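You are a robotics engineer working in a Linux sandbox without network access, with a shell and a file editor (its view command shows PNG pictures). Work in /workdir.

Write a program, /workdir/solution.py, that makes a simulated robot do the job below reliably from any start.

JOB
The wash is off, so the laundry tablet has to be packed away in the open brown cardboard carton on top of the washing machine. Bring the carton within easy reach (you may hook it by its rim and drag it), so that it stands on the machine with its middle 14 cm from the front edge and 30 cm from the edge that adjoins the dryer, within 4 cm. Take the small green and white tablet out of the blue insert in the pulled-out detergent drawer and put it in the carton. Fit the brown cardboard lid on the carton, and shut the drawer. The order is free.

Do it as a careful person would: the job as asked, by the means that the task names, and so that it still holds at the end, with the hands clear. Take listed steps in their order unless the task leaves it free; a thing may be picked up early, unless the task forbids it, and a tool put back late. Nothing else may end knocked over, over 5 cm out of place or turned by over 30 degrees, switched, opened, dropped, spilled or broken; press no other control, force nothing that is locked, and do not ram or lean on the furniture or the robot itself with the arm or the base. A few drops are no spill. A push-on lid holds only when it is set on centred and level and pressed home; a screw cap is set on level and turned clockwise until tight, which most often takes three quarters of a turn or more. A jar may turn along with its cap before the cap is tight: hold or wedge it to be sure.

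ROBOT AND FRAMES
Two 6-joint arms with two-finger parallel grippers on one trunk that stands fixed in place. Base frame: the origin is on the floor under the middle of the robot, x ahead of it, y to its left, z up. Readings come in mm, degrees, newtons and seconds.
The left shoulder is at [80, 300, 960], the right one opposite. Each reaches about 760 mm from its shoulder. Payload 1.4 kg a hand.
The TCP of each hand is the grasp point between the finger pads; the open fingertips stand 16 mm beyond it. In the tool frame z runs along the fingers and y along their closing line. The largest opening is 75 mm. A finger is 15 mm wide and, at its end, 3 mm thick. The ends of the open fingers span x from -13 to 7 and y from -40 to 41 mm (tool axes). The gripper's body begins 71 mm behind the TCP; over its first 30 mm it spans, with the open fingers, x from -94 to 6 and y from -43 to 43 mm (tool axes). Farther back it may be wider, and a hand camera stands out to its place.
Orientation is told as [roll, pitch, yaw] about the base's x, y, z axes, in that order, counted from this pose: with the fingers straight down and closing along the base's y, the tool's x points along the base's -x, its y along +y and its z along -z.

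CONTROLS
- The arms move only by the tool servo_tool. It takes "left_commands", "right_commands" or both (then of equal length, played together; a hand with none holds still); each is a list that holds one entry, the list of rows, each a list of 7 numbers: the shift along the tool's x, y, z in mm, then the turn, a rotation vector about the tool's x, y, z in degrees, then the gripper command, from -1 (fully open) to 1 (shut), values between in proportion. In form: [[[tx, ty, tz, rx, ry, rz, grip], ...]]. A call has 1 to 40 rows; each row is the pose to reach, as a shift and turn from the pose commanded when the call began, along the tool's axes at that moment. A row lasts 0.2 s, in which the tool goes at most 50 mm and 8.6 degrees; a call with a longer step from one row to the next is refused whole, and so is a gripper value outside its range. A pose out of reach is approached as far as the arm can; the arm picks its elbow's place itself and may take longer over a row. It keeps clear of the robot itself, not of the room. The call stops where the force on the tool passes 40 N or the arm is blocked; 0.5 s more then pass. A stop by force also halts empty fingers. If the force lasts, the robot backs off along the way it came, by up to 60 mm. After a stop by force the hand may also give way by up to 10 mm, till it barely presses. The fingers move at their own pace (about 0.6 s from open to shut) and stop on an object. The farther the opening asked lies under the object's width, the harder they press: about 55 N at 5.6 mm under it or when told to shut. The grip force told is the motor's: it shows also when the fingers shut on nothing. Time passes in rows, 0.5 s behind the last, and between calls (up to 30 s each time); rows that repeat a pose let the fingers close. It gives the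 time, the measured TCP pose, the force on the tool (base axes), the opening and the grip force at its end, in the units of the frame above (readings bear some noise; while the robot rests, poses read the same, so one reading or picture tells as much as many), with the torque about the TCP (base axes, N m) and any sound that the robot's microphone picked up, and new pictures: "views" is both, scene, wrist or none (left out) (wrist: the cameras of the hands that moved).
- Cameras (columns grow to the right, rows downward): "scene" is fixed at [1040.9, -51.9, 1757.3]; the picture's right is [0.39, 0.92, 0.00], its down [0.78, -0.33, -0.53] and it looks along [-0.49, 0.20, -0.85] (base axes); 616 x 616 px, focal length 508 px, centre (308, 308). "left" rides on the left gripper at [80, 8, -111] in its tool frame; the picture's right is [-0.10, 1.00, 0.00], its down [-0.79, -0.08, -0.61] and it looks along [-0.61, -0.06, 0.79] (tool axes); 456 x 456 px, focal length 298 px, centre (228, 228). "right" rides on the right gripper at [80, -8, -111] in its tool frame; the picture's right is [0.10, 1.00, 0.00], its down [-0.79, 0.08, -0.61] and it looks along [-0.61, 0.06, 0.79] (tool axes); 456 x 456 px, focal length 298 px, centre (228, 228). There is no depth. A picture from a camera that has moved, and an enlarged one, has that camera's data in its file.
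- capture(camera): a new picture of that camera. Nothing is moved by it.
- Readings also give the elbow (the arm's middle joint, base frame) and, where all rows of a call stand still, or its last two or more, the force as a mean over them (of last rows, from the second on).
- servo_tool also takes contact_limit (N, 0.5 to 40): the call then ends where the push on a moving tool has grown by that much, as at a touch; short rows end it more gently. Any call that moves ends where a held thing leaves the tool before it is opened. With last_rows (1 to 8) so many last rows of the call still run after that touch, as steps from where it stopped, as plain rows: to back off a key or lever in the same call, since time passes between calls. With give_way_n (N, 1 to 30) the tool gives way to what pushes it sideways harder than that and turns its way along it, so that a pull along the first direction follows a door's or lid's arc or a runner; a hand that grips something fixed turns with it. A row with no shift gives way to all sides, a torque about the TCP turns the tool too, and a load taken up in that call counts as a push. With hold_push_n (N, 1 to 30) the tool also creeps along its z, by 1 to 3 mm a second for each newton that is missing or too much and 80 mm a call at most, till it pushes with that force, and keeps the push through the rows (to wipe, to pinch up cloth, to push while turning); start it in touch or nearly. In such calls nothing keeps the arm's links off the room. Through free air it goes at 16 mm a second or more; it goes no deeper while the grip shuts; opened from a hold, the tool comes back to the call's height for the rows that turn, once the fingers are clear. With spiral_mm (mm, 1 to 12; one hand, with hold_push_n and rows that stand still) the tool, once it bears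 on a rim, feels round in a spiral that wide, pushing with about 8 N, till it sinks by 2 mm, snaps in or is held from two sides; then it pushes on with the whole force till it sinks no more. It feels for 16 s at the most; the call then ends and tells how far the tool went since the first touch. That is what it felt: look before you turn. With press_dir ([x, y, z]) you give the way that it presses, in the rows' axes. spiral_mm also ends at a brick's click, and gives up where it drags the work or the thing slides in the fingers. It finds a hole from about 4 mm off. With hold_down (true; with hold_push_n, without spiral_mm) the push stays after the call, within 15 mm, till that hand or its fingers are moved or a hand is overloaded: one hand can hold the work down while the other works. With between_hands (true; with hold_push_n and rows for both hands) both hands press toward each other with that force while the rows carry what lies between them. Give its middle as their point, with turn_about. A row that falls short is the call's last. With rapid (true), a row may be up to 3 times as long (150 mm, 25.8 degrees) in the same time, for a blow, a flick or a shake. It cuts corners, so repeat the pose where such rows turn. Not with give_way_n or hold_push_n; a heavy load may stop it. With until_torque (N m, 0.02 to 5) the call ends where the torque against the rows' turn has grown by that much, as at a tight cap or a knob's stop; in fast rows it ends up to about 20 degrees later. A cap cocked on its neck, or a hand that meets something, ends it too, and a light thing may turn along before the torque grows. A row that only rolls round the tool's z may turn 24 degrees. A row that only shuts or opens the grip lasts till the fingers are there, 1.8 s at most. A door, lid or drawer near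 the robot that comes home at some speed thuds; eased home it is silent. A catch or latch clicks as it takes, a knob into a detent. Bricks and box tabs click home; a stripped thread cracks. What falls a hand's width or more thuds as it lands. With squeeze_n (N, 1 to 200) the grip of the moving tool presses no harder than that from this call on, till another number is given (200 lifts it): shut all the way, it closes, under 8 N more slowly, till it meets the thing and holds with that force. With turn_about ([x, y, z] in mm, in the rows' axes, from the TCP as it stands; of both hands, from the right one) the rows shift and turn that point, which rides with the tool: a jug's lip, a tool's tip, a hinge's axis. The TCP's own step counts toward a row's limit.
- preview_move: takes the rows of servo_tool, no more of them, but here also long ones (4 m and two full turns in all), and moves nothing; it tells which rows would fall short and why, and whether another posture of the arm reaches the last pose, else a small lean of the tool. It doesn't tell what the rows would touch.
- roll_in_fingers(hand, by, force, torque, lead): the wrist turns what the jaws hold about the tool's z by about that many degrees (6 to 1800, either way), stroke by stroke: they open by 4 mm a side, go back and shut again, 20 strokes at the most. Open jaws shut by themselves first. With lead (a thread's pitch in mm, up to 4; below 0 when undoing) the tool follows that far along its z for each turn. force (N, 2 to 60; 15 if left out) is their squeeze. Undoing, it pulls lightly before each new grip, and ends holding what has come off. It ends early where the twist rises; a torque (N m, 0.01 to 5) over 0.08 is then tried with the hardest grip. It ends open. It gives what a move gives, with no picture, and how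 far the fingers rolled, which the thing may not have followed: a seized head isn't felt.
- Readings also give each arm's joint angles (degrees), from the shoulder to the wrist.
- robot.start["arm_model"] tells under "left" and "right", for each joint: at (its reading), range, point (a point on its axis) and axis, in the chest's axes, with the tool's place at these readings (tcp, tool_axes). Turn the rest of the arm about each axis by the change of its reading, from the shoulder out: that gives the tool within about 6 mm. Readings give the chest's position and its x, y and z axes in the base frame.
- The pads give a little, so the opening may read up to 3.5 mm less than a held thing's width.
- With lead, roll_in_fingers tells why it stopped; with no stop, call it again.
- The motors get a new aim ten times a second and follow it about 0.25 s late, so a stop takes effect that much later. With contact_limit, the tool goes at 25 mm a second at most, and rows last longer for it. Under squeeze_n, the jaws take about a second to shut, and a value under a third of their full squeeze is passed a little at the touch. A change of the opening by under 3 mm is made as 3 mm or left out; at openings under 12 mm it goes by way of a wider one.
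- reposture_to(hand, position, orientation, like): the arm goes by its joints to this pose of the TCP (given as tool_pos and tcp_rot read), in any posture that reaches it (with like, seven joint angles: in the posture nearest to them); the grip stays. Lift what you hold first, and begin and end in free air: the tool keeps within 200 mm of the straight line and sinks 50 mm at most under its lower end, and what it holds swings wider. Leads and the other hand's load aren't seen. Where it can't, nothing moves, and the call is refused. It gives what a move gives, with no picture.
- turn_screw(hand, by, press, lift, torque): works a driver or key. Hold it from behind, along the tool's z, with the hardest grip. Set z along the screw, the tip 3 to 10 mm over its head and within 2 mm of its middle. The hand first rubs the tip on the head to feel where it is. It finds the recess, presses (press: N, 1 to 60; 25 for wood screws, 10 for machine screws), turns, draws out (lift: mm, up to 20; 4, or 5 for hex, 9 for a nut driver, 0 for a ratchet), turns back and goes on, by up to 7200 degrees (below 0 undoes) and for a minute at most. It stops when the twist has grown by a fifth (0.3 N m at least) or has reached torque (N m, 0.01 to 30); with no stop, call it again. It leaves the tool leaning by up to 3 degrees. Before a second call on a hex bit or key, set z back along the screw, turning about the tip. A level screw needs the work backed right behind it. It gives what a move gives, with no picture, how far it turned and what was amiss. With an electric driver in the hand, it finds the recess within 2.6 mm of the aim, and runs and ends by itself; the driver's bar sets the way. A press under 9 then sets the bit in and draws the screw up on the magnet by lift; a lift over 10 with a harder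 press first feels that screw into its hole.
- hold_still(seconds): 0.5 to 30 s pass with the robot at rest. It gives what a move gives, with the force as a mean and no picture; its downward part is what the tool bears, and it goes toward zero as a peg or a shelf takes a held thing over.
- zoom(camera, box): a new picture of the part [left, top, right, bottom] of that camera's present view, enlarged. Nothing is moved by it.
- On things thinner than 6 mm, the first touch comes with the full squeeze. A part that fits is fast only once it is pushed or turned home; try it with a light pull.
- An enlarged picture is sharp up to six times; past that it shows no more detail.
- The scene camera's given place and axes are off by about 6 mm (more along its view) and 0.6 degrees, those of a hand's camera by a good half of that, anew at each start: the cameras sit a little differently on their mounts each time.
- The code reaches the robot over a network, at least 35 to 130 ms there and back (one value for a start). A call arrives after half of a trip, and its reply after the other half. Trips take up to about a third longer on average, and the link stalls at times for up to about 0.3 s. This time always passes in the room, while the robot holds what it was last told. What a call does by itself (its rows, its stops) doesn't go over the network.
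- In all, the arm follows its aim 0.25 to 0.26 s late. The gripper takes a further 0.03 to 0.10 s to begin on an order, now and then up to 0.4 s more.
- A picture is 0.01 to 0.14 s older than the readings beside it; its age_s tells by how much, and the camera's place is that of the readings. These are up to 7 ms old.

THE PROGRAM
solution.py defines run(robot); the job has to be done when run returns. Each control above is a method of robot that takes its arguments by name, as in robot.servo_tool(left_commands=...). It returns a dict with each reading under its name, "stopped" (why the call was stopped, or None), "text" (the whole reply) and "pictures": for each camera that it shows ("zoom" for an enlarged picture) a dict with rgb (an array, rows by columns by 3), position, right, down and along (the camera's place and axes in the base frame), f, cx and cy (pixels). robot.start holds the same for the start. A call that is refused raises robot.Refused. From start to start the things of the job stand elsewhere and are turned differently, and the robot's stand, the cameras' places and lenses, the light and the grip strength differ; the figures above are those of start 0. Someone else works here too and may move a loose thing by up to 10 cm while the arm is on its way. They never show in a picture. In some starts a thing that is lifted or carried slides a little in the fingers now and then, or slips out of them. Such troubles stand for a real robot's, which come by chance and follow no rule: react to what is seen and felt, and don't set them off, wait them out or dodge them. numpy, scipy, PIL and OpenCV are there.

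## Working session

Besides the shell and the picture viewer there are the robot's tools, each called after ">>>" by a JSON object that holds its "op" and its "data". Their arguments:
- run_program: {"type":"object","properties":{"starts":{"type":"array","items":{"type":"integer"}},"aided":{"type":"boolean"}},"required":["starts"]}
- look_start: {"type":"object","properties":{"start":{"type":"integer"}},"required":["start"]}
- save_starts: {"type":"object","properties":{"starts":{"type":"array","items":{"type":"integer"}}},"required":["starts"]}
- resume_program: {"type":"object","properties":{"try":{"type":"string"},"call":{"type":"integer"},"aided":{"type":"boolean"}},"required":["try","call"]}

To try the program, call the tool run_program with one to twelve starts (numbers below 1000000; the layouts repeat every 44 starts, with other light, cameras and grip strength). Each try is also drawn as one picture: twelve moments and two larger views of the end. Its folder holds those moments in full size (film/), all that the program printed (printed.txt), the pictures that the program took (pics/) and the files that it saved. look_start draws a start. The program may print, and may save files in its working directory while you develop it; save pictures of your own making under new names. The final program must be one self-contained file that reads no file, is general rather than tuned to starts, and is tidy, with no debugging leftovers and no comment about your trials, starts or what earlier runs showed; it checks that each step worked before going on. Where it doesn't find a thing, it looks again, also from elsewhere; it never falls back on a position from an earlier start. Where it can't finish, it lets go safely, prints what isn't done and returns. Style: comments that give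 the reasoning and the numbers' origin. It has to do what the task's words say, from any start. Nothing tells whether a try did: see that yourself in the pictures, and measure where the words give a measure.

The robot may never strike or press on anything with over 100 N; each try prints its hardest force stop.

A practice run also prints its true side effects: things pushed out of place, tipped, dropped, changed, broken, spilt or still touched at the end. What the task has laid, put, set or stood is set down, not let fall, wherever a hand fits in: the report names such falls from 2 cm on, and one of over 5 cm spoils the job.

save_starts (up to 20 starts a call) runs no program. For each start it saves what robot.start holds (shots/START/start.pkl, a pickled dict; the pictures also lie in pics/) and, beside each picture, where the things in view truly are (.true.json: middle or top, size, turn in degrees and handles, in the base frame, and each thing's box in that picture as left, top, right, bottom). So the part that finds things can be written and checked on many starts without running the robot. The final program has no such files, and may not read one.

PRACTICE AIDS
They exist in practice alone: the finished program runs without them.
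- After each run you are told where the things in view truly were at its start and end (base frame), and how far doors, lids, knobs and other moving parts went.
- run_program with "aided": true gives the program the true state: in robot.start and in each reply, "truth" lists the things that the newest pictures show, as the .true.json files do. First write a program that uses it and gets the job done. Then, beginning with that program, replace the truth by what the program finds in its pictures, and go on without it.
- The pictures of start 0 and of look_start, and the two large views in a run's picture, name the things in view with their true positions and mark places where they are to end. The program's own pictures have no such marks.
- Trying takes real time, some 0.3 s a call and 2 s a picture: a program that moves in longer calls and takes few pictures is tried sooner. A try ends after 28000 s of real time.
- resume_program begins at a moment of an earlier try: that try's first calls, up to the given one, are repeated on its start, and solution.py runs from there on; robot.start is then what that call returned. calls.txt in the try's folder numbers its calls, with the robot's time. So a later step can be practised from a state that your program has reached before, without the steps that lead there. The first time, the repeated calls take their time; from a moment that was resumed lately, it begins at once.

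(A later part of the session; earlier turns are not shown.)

```bash
cd /workdir && ls && ls runs && cat src/10_head.py src/20_arm.py
```

```text
dev
pics
runs
shots
solution.py
src
start0
002_start1
005_start0
006_start1
007_start1
008_start0
009_start0
010_start0
011_start0
011_start1
"""Pack the laundry tablet away in the carton on the washing machine.

The scene camera finds the machine, the carton, the lid, the soap and the tablet by fitting
their outlines to the picture.  Every hand pose is then chosen by a search over a kinematic
and a collision model of the arms, so nothing depends on where the robot stands.

The lid is wider than the grip and lies closed side up.  It is therefore slid part way over an
edge of the machine, taken there between its top and the foot of its skirt, hung over the
carton's far corner, drawn back till it is square with the carton, and let down.

Lengths are in mm and angles in degrees.  A pose is a 4 x 4 matrix; stacks of them are worked
on at once.
"""
import itertools
from collections import namedtuple
from contextlib import contextmanager

import cv2
import numpy as np
from scipy.ndimage import gaussian_filter1d
from scipy.spatial.transform import Rotation

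# Outer sizes of the loose things; each thing's frame lies at its middle.
CARTON = np.array([192.0, 132.0, 96.0])
LID = np.array([200.0, 140.0, 25.0])
SOAP = np.array([80.0, 52.0, 28.0])
TABLET = np.array([40.0, 28.0, 18.0])
CARD = 2.0                                  # thickness of the cardboard

# The machine's frame lies on the floor under the middle of the pulled-out insert; x runs along
# the front toward the dryer and y toward the wall.  Figures are triangulated from pictures.
TOP = 850.0                                 # height of the machine's top
RIM = TOP + CARTON[2]
LEFT, RIGHT, FRONT, BACK = -103.0, 473.0, 85.0, 554.0
SHOULDER = 98.0                             # the front edge is rounded; the flat top begins here
WALL = 600.0
INSERT_FLOOR, INSERT_RIM, INSERT_HALF = 745.0, 791.0, 55.0
PANEL_FACE, PANEL_TOP, PANEL_HALF = -83.0, 819.0, 85.0      # the open drawer's front
DRAWER_TRAVEL = 170.0
GOAL = np.array([RIGHT + 6 - 300, SHOULDER + 140])          # 6: that edge is rounded too
GOAL_TOLERANCE = 40.0

# The robot's own cross beam, and its camera pole and column (x, radius, from z, to z).
BEAM = np.array([[-80.0, -434.0, 793.0], [161.0, 434.0, 859.0]])
POSTS = ((-46.0, 26.0, 900.0, 1400.0), (0.0, 85.0, 300.0, 600.0))
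HANDS = ("left", "right")


class Setback(Exception):
    """A step didn't work out; the job looks again and plans anew."""


# ---------------------------------------------------------------- poses

def shift(x=0.0, y=0.0, z=0.0):
    x, y, z = np.broadcast_arrays(x, y, z)
    pose = np.tile(np.eye(4), x.shape + (1, 1))
    pose[..., :3, 3] = np.stack([x, y, z], -1)
    return pose


def turn(axis, angle):
    angle = np.radians(angle)
    i, j = {"x": (1, 2), "y": (2, 0), "z": (0, 1)}[axis]
    pose = np.tile(np.eye(4), np.shape(angle) + (1, 1))
    pose[..., i, i] = pose[..., j, j] = np.cos(angle)
    pose[..., j, i] = np.sin(angle)
    pose[..., i, j] = -np.sin(angle)
    return pose


def moved(vector):
    return shift(*np.moveaxis(np.asarray(vector, float), -1, 0))


def standing(x, y, z, yaw):
    return shift(x, y, z) @ turn("z", yaw)


def inverse(pose):
    back = np.swapaxes(pose, -1, -2).copy()
    back[..., 3, :3] = 0
    back[..., :3, 3] = -np.einsum("...ji,...j->...i", pose[..., :3, :3], pose[..., :3, 3])
    return back


def placed(pose, points):
    return np.asarray(points, float) @ np.swapaxes(pose[..., :3, :3], -1, -2) + pose[..., None, :3, 3]


def nudged(pose, step):
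    """The pose shifted by step[:3] and turned about its own origin by step[3:], in base axes."""
    out = pose.copy()
    out[:3, :3] = Rotation.from_rotvec(step[3:], degrees=True).as_matrix() @ pose[:3, :3]
    out[:3, 3] += step[:3]
    return out


def step_between(a, b):
    spin = Rotation.from_matrix(b[:3, :3] @ a[:3, :3].T).as_rotvec(degrees=True)
    return np.concatenate([b[:3, 3] - a[:3, 3], spin])


def yaw_of(pose):
    return np.degrees(np.arctan2(pose[..., 1, 0], pose[..., 0, 0]))


def tilt_of(pose):
    return np.degrees(np.arccos(np.clip(pose[..., 2, 2], -1, 1)))


def wrapped(angle, period=360.0):
    return (angle + period / 2) % period - period / 2


def norm(vectors):
    return np.linalg.norm(vectors, axis=-1)


def combinations(*axes):
    return [grid.ravel() for grid in np.meshgrid(*axes, indexing="ij")]


def corners(size):
    return np.array(list(itertools.product((-0.5, 0.5), repeat=3))) * size


DOWN = np.diag([-1.0, 1.0, -1.0, 1.0])      # the tool's axes at roll, pitch, yaw = 0


def pointing(heading, dip, roll=0.0):
    """Tool axes with the fingers along a heading, dipped below the level and rolled about z."""
    return turn("z", heading) @ turn("y", np.subtract(dip, 90)) @ DOWN @ turn("z", roll)


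SEAT = shift(z=(CARTON[2] - LID[2]) / 2 + CARD)             # the seated lid in the carton's frame
# ---------------------------------------------------------------- the arm's model

# Link lengths and offsets, read off robot.start["arm_model"].
UPPER_ARM, FOREARM, FOREARM_BEND, WRIST_LINK = 264.0, 252.2, 13.8, 74.2
HAND_LENGTH, FINGER_OFFSET, SHOULDER_OFFSET = 166.0, 44.6, 20.0
TIP = 16.0                                  # the fingertips stand this far beyond the TCP
WIDEST = 75.0
# Joints as used here: swing, shoulder, elbow, wrist pitch, wrist yaw, roll; left-turning for
# both arms.  The elbow stays bent and the wrist yaw short of its singular ends.
JOINT_LOW = np.array([-140.0, -80.0, 32.0, -88.0, -76.0, -118.0])
JOINT_HIGH = np.array([140.0, 118.0, 170.0, 88.0, 76.0, 118.0])


def arm_base(hand):
    return np.array([60.0, 300.0 if hand == "left" else -300.0, 960.0])


def bearing(hand, point):
    away = point - arm_base(hand)
    return np.degrees(np.arctan2(away[..., 1], away[..., 0]))


def arm_frames(hand, joints):
    """Frames at the elbow, the wrist's pitch axis, its yaw axis and the TCP."""
    swing, shoulder, elbow, pitch, yaw, roll = np.moveaxis(joints, -1, 0)
    at_elbow = (moved(arm_base(hand)) @ turn("z", swing) @ shift(SHOULDER_OFFSET)
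                @ turn("y", shoulder) @ shift(z=UPPER_ARM))
    at_pitch = at_elbow @ turn("y", elbow - FOREARM_BEND) @ shift(z=FOREARM)
    at_yaw = at_pitch @ turn("y", pitch + FOREARM_BEND) @ shift(z=WRIST_LINK)
    tool = at_yaw @ turn("x", -yaw) @ turn("z", roll) @ shift(FINGER_OFFSET, 0, HAND_LENGTH)
    return at_elbow, at_pitch, at_yaw, tool


def arm_joints(hand, tool):
    """The joints for a tool pose (elbow up); a pose out of reach gives a straight elbow."""
    wrist = placed(tool, [[-FINGER_OFFSET, 0, -HAND_LENGTH]])[..., 0, :] - arm_base(hand)
    swing = np.degrees(np.arctan2(wrist[..., 1], wrist[..., 0]))
    local = turn("z", -swing) @ tool
    yaw = np.degrees(np.arcsin(np.clip(local[..., 1, 2], -1, 1)))
    slope = np.arctan2(local[..., 0, 2], local[..., 2, 2]) % (2 * np.pi)
    out = norm(wrist[..., :2]) - SHOULDER_OFFSET - WRIST_LINK * np.sin(slope)
    up = wrist[..., 2] - WRIST_LINK * np.cos(slope)
    bend = np.arccos(np.clip((out ** 2 + up ** 2 - UPPER_ARM ** 2 - FOREARM ** 2)
                             / (2 * UPPER_ARM * FOREARM), -1, 1))
    shoulder = np.degrees(np.arctan2(out, up) - np.arctan2(FOREARM * np.sin(bend),
                                                           UPPER_ARM + FOREARM * np.cos(bend)))
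    elbow, slope = np.degrees(bend) + FOREARM_BEND, np.degrees(slope)
    roll = yaw_of(turn("x", yaw) @ turn("y", -slope) @ local)
    return np.stack([swing, shoulder, elbow, slope - shoulder - elbow, yaw, roll], -1)


def joint_slack(joints):
    return np.minimum(joints - JOINT_LOW, JOINT_HIGH - joints).min(-1)


# The hand as balls (x, y, z, radius) in the tool's frame, sized from enlarged pictures.  A finger
# is a flat plate inside and a wedge outside; its y counts from the inner face.
FINGER_BALLS = np.array([[-1, 2, 13, 3], [-3, 4, 4, 5], [0, 6, -8, 6], [-11, 5, -8, 6],
                         [-2, 8, -22, 8], [-19, 6, -22, 7], [-4, 10, -36, 10], [-30, 7, -37, 9],
                         [-5, 13, -52, 12], [-30, 10, -52, 11], [-55, 8, -53, 10], [-82, 7, -56, 10]], float)
BODY_BALLS = np.array([[x, y, -78, 17] for x in (-10, -44, -78) for y in (-27, 27)]
                      + [[-45, 0, z, 32] for z in (-105, -140, -175)]
                      + [[10, 0, -122, 10], [35, 0, -122, 10], [58, 0, -122, 10], [84, 0, -122, 19]], float)
FINGERS = range(2 * len(FINGER_BALLS))      # where these lie among an arm's balls
FINGER_ENDS = [i + k * len(FINGER_BALLS) for k in (0, 1) for i in range(6)]


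def hand_balls(gap):
    finger = FINGER_BALLS + [0, gap / 2, 0, 0]
    return np.vstack([finger, finger * [1, -1, 1, 1], BODY_BALLS])


def arm_balls(hand, joints, gap):
    """Centres and radii of the balls that fill the hand and the arm."""
    at_elbow, at_pitch, at_yaw, tool = arm_frames(hand, joints)
    parts = [(tool, hand_balls(gap)),
             (at_yaw, np.array([[-62, 0, -5, 44.0]])),
             (at_pitch, np.array([[0, 0, 0, 46], [0, 0, -65, 36], [0, 0, -125, 38], [0, 0, -185, 42.0]])),
             (at_elbow, np.array([[0, 0, 0, 58], [0, 0, -70, 40], [0, 0, -140, 38.0]]))]
    return (np.concatenate([placed(frame, balls[:, :3]) for frame, balls in parts], -2),
            np.concatenate([balls[:, 3] for _, balls in parts]))


# ---------------------------------------------------------------- obstacles

def block(low, high, frame=np.eye(4)):
    """An obstacle: the pose of a box's middle and its size."""
    low, high = np.array(low, float), np.array(high, float)
    return frame @ moved((low + high) / 2), high - low


def hollow(pose, size, wall):
    """The four walls and the floor of an open box."""
    x, y, z = size / 2
    return [block(low, high, pose) for low, high in (
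        ((-x, -y, -z), (wall - x, y, z)), ((x - wall, -y, -z), (x, y, z)),
        ((-x, -y, -z), (x, wall - y, z)), ((-x, y - wall, -z), (x, y, z)),
        ((-x, -y, -z), (x, y, wall - z)))]


def distance_to(blocks, points):
    """Distance of points (..., n, 3) from the nearest block, negative inside."""
    flat = np.ascontiguousarray(np.insert(np.float32(points).reshape(-1, 3), 3, 1, 1).T)
    nearest = np.full(flat.shape[1], np.inf, np.float32)
    for pose, size in blocks:
        over = np.abs(np.float32(inverse(pose)[:3]) @ flat) - np.float32(size[:, None] / 2)
        distance = np.sqrt((np.maximum(over, 0) ** 2).sum(0)) + np.minimum(over.max(0), 0)
        nearest = np.minimum(nearest, distance)
    return nearest.reshape(points.shape[:-1])


def hand_room(tools, blocks, gap, skip=()):
    """The least distance of the hand alone from the blocks."""
    balls = np.delete(hand_balls(gap), list(skip), 0)
    return (distance_to(blocks, placed(tools, balls[:, :3])) - balls[:, 3]).min(-1)


def footprint_gap(pose_a, size_a, pose_b, size_b):
    """The widest gap along any side's normal between two upright boxes, negative if they overlap."""
    gaps = []
    for one, size, other, other_size in ((pose_a, size_a, pose_b, size_b), (pose_b, size_b, pose_a, size_a)):
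        seen = inverse(one) @ other
        reach = np.abs(seen[..., :2, :3]) @ (other_size / 2)
        gaps.append((np.abs(seen[..., :2, 3]) - reach - size[:2] / 2).max(-1))
    return np.maximum(*gaps)
```

```bash
cd /workdir && cat src/30_vision.py
```

```text
# ---------------------------------------------------------------- pictures

# What an edge looks like, as weights on the step from outside to inside in tan, in blue and in
# brightness, and on a step of either sign in brightness and in tan.  A weight is the inverse of
# a clear step's slope, in shares of white per pixel.
TAN_EDGE = (35, -8, 0, 0, 0)
BLUE_EDGE = (0, 25, 0, 0, 0)
BRIGHT_EDGE = (0, 0, 25, 0, 0)
ANY_EDGE = (0, 0, 0, 25, 20)


class View:
    """A picture with its camera, and its colours as measures that vanish on white and grey."""

    def __init__(self, picture, camera_error=np.zeros(6), white=None):
        told = np.eye(4)
        told[:3] = np.transpose([picture[key] for key in ("right", "down", "along", "position")])
        self.camera = nudged(told, camera_error)
        self.focal, self.centre = picture["f"], np.array([picture["cx"], picture["cy"]]) - 0.5
        rgb = picture["rgb"].astype(np.float32)
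        if white is None:                   # the brightest quarter is mostly the white machines
            total = rgb.sum(2)
            white = np.median(rgb[total >= np.percentile(total, 75)], 0)
        self.white = white
        red, green, blue = np.moveaxis(rgb / np.float32(white), -1, 0)
        self.bright = (red + green + blue) / 3
        self.tan = (green - blue) - 0.4 * (red - green)     # the red term drops the wooden floor
        self.blue = blue - red
        self.green = np.minimum(green - red, 2.5 * (green - blue))
        self.lime = (green - blue) - 2.5 * (red - green)
        self.cover = np.full(red.shape, 1e6, np.float32)    # depth of whatever hides the things

    def cardboard(self):
        """From +1 where a pixel is tan to -1 where it isn't; 0 where the arms hide it.

        Cardboard has 0.1 to 0.2 of tan for its brightness, the floor and wall under 0.06.
        Brightly lit sides are washed out, but stay warmer than the machine's top.
        """
        tan, blue, bright = (cv2.GaussianBlur(image, (0, 0), 1.0) for image in (self.tan, self.blue, self.bright))
        vote = np.maximum((tan / (bright + 0.15) - 0.075) / 0.03,
                          np.minimum((-blue - 0.085) / 0.03, (bright - 0.82) / 0.05))
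        return np.clip(vote, -1, 1) * (self.cover > 1e5)

    @property
    def eye(self):
        return self.camera[:3, 3]

    def depth(self, points):
        return (points - self.eye) @ self.camera[:3, 2]

    def pixels(self, points, camera=None):
        camera = self.camera if camera is None else camera
        seen = (points - camera[:3, 3]) @ camera[:3, :3]
        return self.centre + self.focal * seen[..., :2] / np.maximum(seen[..., 2:], 1)

    def on_level(self, pixels, height):
        rays = np.insert((pixels - self.centre) / self.focal, 2, 1, -1) @ self.camera[:3, :3].T
        return self.eye + rays * (height - self.eye[2]) / rays[..., 2:]

    def hide_balls(self, centres, radii):
        depths, pixels = self.depth(centres), self.pixels(centres)
        for i in np.argsort(-depths):
            if depths[i] > 100:             # 6 mm more for the error of the arm's readings
                disc = np.zeros(self.cover.shape, np.uint8)
                cv2.circle(disc, pixels[i].astype(int), int((radii[i] + 6) * self.focal / depths[i]), 1, -1)
                self.cover[(disc > 0) & (self.cover > depths[i])] = depths[i]

    def outline(self, pose, size):
        """A mask of the pixels that a box covers."""
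        mask = np.zeros(self.cover.shape, np.uint8)
        hull = cv2.convexHull(np.round(self.pixels(placed(pose, corners(size)))).astype(np.int32))
        return cv2.fillConvexPoly(mask, hull, 1) > 0

    def shows(self, points):
        return sample(self.cover, self.pixels(points), cv2.INTER_NEAREST) > self.depth(points)


def sample(image, pixels, how=cv2.INTER_LINEAR):
    """The image at (..., 2) pixels; NaN outside."""
    spots = np.float32(pixels).reshape(-1, 2)
    rows = np.resize(spots, (len(spots) // 512 + 1, 512, 2))
    values = cv2.remap(image, rows, None, how, borderMode=cv2.BORDER_CONSTANT, borderValue=np.nan)
    return values.ravel()[:len(spots)].reshape(pixels.shape[:-1])


def blobs(mask):
    """The pixels of each patch of a mask, the largest first."""
    count, labels, stats, _ = cv2.connectedComponentsWithStats(np.uint8(mask))
    order = 1 + np.argsort(-stats[1:count, cv2.CC_STAT_AREA])
    return [np.argwhere(labels == label)[:, ::-1].astype(float) for label in order[:5]]


def pieces(start, end, length=30.0):
    """An edge cut into short pieces (n, 2, 3), leaving out its very ends."""
    start, end = np.array(start, float), np.array(end, float)
    count = max(1, round(norm(end - start) / length))
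    points = start + (end - start) * np.linspace(0.06, 0.94, count + 1)[:, None]
    return np.stack([points[:-1], points[1:]], 1)


def box_edges(size):
    """The pieces of a box's edges, with the normals of the faces to their left and right."""
    ends, faces, unit = [], [], np.eye(3)
    for axis, a, b in itertools.product(range(3), (-1, 1), (-1, 1)):
        first, second = a * unit[(axis + 1) % 3], b * unit[(axis + 2) % 3]
        middle, half = (first + second) * size / 2, np.cross(second, first) * size / 2
        cut = pieces(middle - half, middle + half)
        ends.append(cut)
        faces += [(first, second)] * len(cut)
    return np.concatenate(ends), np.array(faces)


def box_sight(eye, poses, size):
    """A box's edge pieces in the base frame, and for each: +1 or -1 on the outline (the side on
    which the box lies in the picture), else 0; and whether it is a crease between two seen faces."""
    ends, faces = box_edges(size)
    sight = placed(inverse(poses), [eye]) - ends[:, 0]
    seen = np.einsum("...ni,nki->...nk", sight, faces) > 0
    world = placed(poses, ends.reshape(-1, 3)).reshape(poses.shape[:-2] + ends.shape)
    return world, seen[..., 0] * 1 - seen[..., 1] * 1, seen.all(-1)


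def edge_normals(ends):
    along = ends[..., 1, :] - ends[..., 0, :]
    return np.stack([-along[..., 1], along[..., 0]], -1) / (norm(along)[..., None] + 1e-9)


def edge_strength(view, ends, looks, offsets):
    """For each piece (pixel ends), how well the picture shows its kind of edge at each offset."""
    along = ends[:, :1] + (ends[:, 1:] - ends[:, :1]) * np.linspace(0, 1, 9)[:, None]
    spots = along[:, :, None] + edge_normals(ends)[:, None, None] * offsets[:, None]
    tan, blue, bright = (np.nan_to_num(2 * gaussian_filter1d(sample(image, spots).mean(1), 1.8, order=1))
                         for image in (view.tan, view.blue, view.bright))
    steps = np.stack([tan, blue, bright, np.abs(bright), np.abs(tan)], -1)
    return np.maximum(np.einsum("nok,nk->no", steps, looks), 0)


def fit_edges(view, project, looks, spread):
    """Finds the parameters that lay a model's edge pieces on the picture's edges.

    project gives the pieces' pixel ends for some parameters, and spread is how far from zero
    each parameter may well be.  Random draws find the right valley and ever narrower weighted
    least squares its bottom.  Gives the parameters and how well each piece is borne out (0 to 1).
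    """
    spread = np.asarray(spread, float)
    unit, best = np.eye(len(spread)), np.zeros(len(spread))
    draws = np.random.default_rng(0).normal(size=(3000, len(spread))) * np.linspace(0, 1.3, 3000)[:, None]
    for coarse in (True, False, False):
        ends = project(best * spread)
        normals = edge_normals(ends)
        slopes = np.stack([100 * ((project((best + 0.01 * e) * spread) - ends).mean(1) * normals).sum(1)
                           for e in unit], 1)
        reach = np.clip(2.5 * norm(slopes).max(), 5, 70) if coarse else 5
        offsets = np.arange(-reach - 3, reach + 3, 0.5)
        strength = edge_strength(view, ends, looks, offsets)
        before, after = np.roll(strength, 1, 1), np.roll(strength, -1, 1)
        peak = (strength >= before) & (strength > after) & (strength > 0.25) & (np.abs(offsets) < reach + 1)
        place = offsets + peak * 0.25 * (before - after) / np.minimum(before + after - 2 * strength, -1e-9)
        worth = peak * strength / (0.6 + strength)
        keep = np.argsort(-worth, 1)[:, :6]
        place, worth = np.take_along_axis(place, keep, 1), np.take_along_axis(worth, keep, 1)

        def pull(steps, width):
            miss = place - (steps @ slopes.T)[..., None]
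            return worth * np.exp(-0.5 * (miss / width) ** 2)

        def merit(steps, width):
            return pull(steps, width).max(-1).sum(-1) - 0.5 * ((best + steps) ** 2).sum(-1)

        widest = max(reach / 8, 1.5)
        steps = draws[np.argsort(-merit(draws, widest))[:25]] if coarse else 0 * draws[:1]
        for width in np.geomspace(widest, 0.9, 12 if coarse else 4):
            weights = pull(steps, width)
            total = weights.sum(-1)
            aim = (weights * place).sum(-1) / (total + 1e-9)
            trust = total / (total + 0.2) / (0.6 * width) ** 2
            steps = np.linalg.solve(np.einsum("sn,ni,nj->sij", trust, slopes, slopes) + unit,
                                    ((trust * aim) @ slopes - best)[..., None])[..., 0]
        step = steps[np.argmax(merit(steps, 1.2))]
        support = pull(step, 1.5).max(-1)
        best = best + step
    return best * spread, np.minimum(support / 0.45, 1)


def fit_box(view, pose, size, spread, others=(), behind=()):
    """Fits a cardboard box.  Others may hide it; what is behind it only spoils the contrast.

    Gives the pose, the share of the edges in sight that bear it out, and the share in sight.
    """
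    ends, side, crease = box_sight(view.eye, pose, size)
    middles = view.pixels(ends.mean(1))

    def over(boxes):
        mask = np.zeros(view.cover.shape, np.float32)
        for box in boxes:
            mask[view.outline(*box)] = 1
        return sample(cv2.dilate(mask, np.ones((7, 7))), middles) > 0

    looks = np.where(((side == 0) | over(behind))[:, None], ANY_EDGE, side[:, None] * np.array(TAN_EDGE))
    level = np.abs((ends[:, 1] - ends[:, 0]) @ pose[:3, 2]) < 1
    wanted = (side != 0) | (crease & level)
    used = wanted & view.shows(ends).all(1) & ~over(others)
    if used.sum() < 6:
        return pose, 0.0, 0.0
    local = placed(inverse(pose), ends[used])
    step, support = fit_edges(view, lambda x: view.pixels(placed(nudged(pose, x), local)), looks[used], spread)
    return nudged(pose, step), support.mean(), used.sum() / wanted.sum()


def search_box(view, machine, size, height, others=()):
    """The likeliest poses of an upright tan box anywhere on the machine's top, the best first."""
    vote = view.cardboard()
    for box in others:
        vote[view.outline(*box)] = 0
    x, y = combinations(np.arange(LEFT - 10, RIGHT + 60, 10.0), np.arange(FRONT, BACK + 20, 10.0))
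    spots = placed(machine, np.stack([x, y, 0 * x + height], -1))
    spots = spots[sample(vote, view.pixels(spots)) >= 0]
    if not len(spots):
        return []
    index, yaw = combinations(np.arange(len(spots)), np.arange(0, 180, 7.5))
    poses = standing(*spots[index].T, yaw)
    body = np.stack(combinations(*[np.linspace(-0.42, 0.42, n) for n in (5, 4, 2)]), -1) * size
    score = np.nan_to_num(sample(vote, view.pixels(placed(poses, body)))).mean(-1)
    keep = np.argsort(-score)[:2500]
    poses, score = poses[keep], score[keep]
    ends, side, _ = box_sight(view.eye, poses, size)
    ends = view.pixels(ends)
    inward = edge_normals(ends) * side[..., None] * 7 * view.focal / view.depth(poses[0, :3, 3])
    inside, outside = (np.nan_to_num(sample(vote, ends.mean(-2) + sign * inward)) for sign in (1, -1))
    score = score + ((inside - outside) * (side != 0)).sum(-1) / (side != 0).sum(-1)
    found = []
    for pose in poses[np.argsort(-score)[:200]]:
        if all(norm(pose[:3, 3] - other[:3, 3]) > 25 or abs(wrapped(yaw_of(pose) - yaw_of(other), 180)) > 20
               for other in found):
            found.append(pose)
    return found[:4]


def machine_edges(eye):
    """Edge pieces of the machine and the open drawer, and their looks, for an eye in its frame.

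    Seen from above, each edge has its bright or blue side to the right.
    """
    h = INSERT_HALF
    lines = [((LEFT, BACK, 849), (RIGHT, BACK, 849), BRIGHT_EDGE),
             ((RIGHT, 118, 848), (LEFT, 118, 848), BRIGHT_EDGE),        # the groove behind the fascia
             ((LEFT, 113, 846), (RIGHT, 113, 846), BRIGHT_EDGE),
             ((RIGHT, BACK, 846), (RIGHT, 120, 846), BRIGHT_EDGE),
             ((486, 120, 848), (486, 520, 848), BRIGHT_EDGE),           # the dryer's edge
             ((-PANEL_HALF, -71, 818), (PANEL_HALF, -71, 818), BRIGHT_EDGE)]
    if eye[0] > LEFT:
        lines.append(((LEFT, 120, 850), (LEFT, BACK, 850), BRIGHT_EDGE))
    ring = [(-h, -h), (-h, h), (h, h), (h, -h)]
    for a, b in zip(ring, ring[1:] + ring[:1]):
        out = np.add(a, b) / (2 * h)
        if out @ eye[:2] < h:               # the rim is the insert's outline on its far sides
            lines.append(((*(0.85 * np.array(a) + 0.15 * h * out), INSERT_RIM),
                          (*(0.85 * np.array(b) + 0.15 * h * out), INSERT_RIM), BLUE_EDGE))
    cuts = [pieces(a, b, 35) for a, b, _ in lines]
    return np.concatenate(cuts), np.array([line[2] for line, cut in zip(lines, cuts) for _ in cut], float)


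def robot_edges(eye):
    """The outline of the robot's beam and posts, which are darker than the room."""
    ends, side, _ = box_sight(eye, *block(*BEAM))
    cuts = [np.where(side[:, None, None] > 0, ends, ends[:, ::-1])[side != 0]]
    for x, radius, low, high in POSTS:
        across = np.cross([x, 0, 0] - eye, [0, 0, 1])
        across *= radius / norm(across)
        cuts += [pieces([x, 0, low] - across, [x, 0, high] - across),
                 pieces([x, 0, high] + across, [x, 0, low] + across)]
    ends = np.concatenate(cuts)
    return ends, np.tile(-np.array(BRIGHT_EDGE), (len(ends), 1))


def find_machine(view):
    """The machine's pose: the blue insert gives its place, and its edges the way it faces."""
    smooth = cv2.GaussianBlur(view.blue, (0, 0), 1.5)
    best, best_score = None, 0.35
    for patch in blobs(cv2.morphologyEx(np.uint8(smooth > 0.09), cv2.MORPH_CLOSE, np.ones((9, 9))))[:3]:
        spot = view.on_level(patch.mean(0), (INSERT_FLOOR + INSERT_RIM) / 2)
        if len(patch) < (50 * view.focal / view.depth(spot)) ** 2:
            continue
        poses = standing(spot[0], spot[1], 0, np.arange(0, 360, 5.0))
        x, y = combinations(np.linspace(LEFT + 20, RIGHT - 20, 12), np.linspace(FRONT + 10, BACK - 20, 10))
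        level = sample(view.bright, view.pixels(placed(poses, np.stack([x, y, 0 * x + TOP], -1))))
        whiteness = np.nan_to_num(np.clip((level - 0.72) / 0.15, -1, 1)).mean(-1)
        for pose in poses[np.argsort(-whiteness)[:12]]:
            ends, looks = machine_edges(placed(inverse(pose), [view.eye])[0])
            used = view.shows(placed(pose, ends)).all(1)
            if used.sum() < 20:
                continue
            step, support = fit_edges(view, lambda s: view.pixels(placed(nudged(pose, s), ends[used])),
                                      looks[used], [12, 12, 5, 0.4, 0.4, 3])
            if support.mean() > best_score:
                best, best_score = nudged(pose, step * [1, 1, 0, 0, 0, 1]), support.mean()
    return best


def calibrate(view, machine, boxes):
    """The camera's error and the machine's pose, from one fit to all straight edges in sight.

    The machine's top and the boxes on it fix the camera's height and lean; the robot's own frame
    ties it to the base frame.
    """
    frames = [np.eye(4), machine] + [pose for pose, _ in boxes]
    parts = [robot_edges(view.eye), machine_edges(placed(inverse(machine), [view.eye])[0])]
    for pose, size in boxes:
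        ends, side, _ = box_sight(view.eye, pose, size)
        parts.append((placed(inverse(pose), ends[side != 0]), side[side != 0, None] * np.array(TAN_EDGE)))
    used = [view.shows(placed(frame, ends)).all(1) for frame, (ends, _) in zip(frames, parts)]

    def frame_at(values, i):
        x, y, yaw = values[3 + 3 * i:6 + 3 * i] if i else (0, 0, 0)
        return nudged(frames[i], np.array([x, y, 0, 0, 0, yaw]))

    def project(values):
        points = [placed(frame_at(values, i), parts[i][0][used[i]]) for i in range(len(frames))]
        return view.pixels(np.concatenate(points), nudged(view.camera, values[:6]))

    looks = np.concatenate([part[1][keep] for part, keep in zip(parts, used)])
    # The things were found with the camera as told, so they line up as they are, and only the
    # robot may be far off.  The search therefore starts from joint shifts of camera and things.
    mix = np.eye(3 + 3 * len(frames))
    for i in range(1, len(frames)):
        lever = frames[i][:3, 3] - view.eye
        mix[3 + 3 * i:5 + 3 * i, :2] = np.eye(2)
        mix[3 + 3 * i:6 + 3 * i, 5] = np.radians(-lever[1]), np.radians(lever[0]), 1
        drop = view.eye[2] - TOP
        mix[3 + 3 * i:5 + 3 * i, 2] = lever[:2] / drop
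        mix[3 + 3 * i, 4], mix[4 + 3 * i, 3] = -np.radians(drop), np.radians(drop)
    spread = [5, 5, 5, 0.4, 0.4, 0.4] + [4, 4, 0.6] * (len(frames) - 1)
    values, _ = fit_edges(view, lambda v: project(mix @ v), looks, spread)
    values = mix @ values
    return values[:6], frame_at(values, 1)
```

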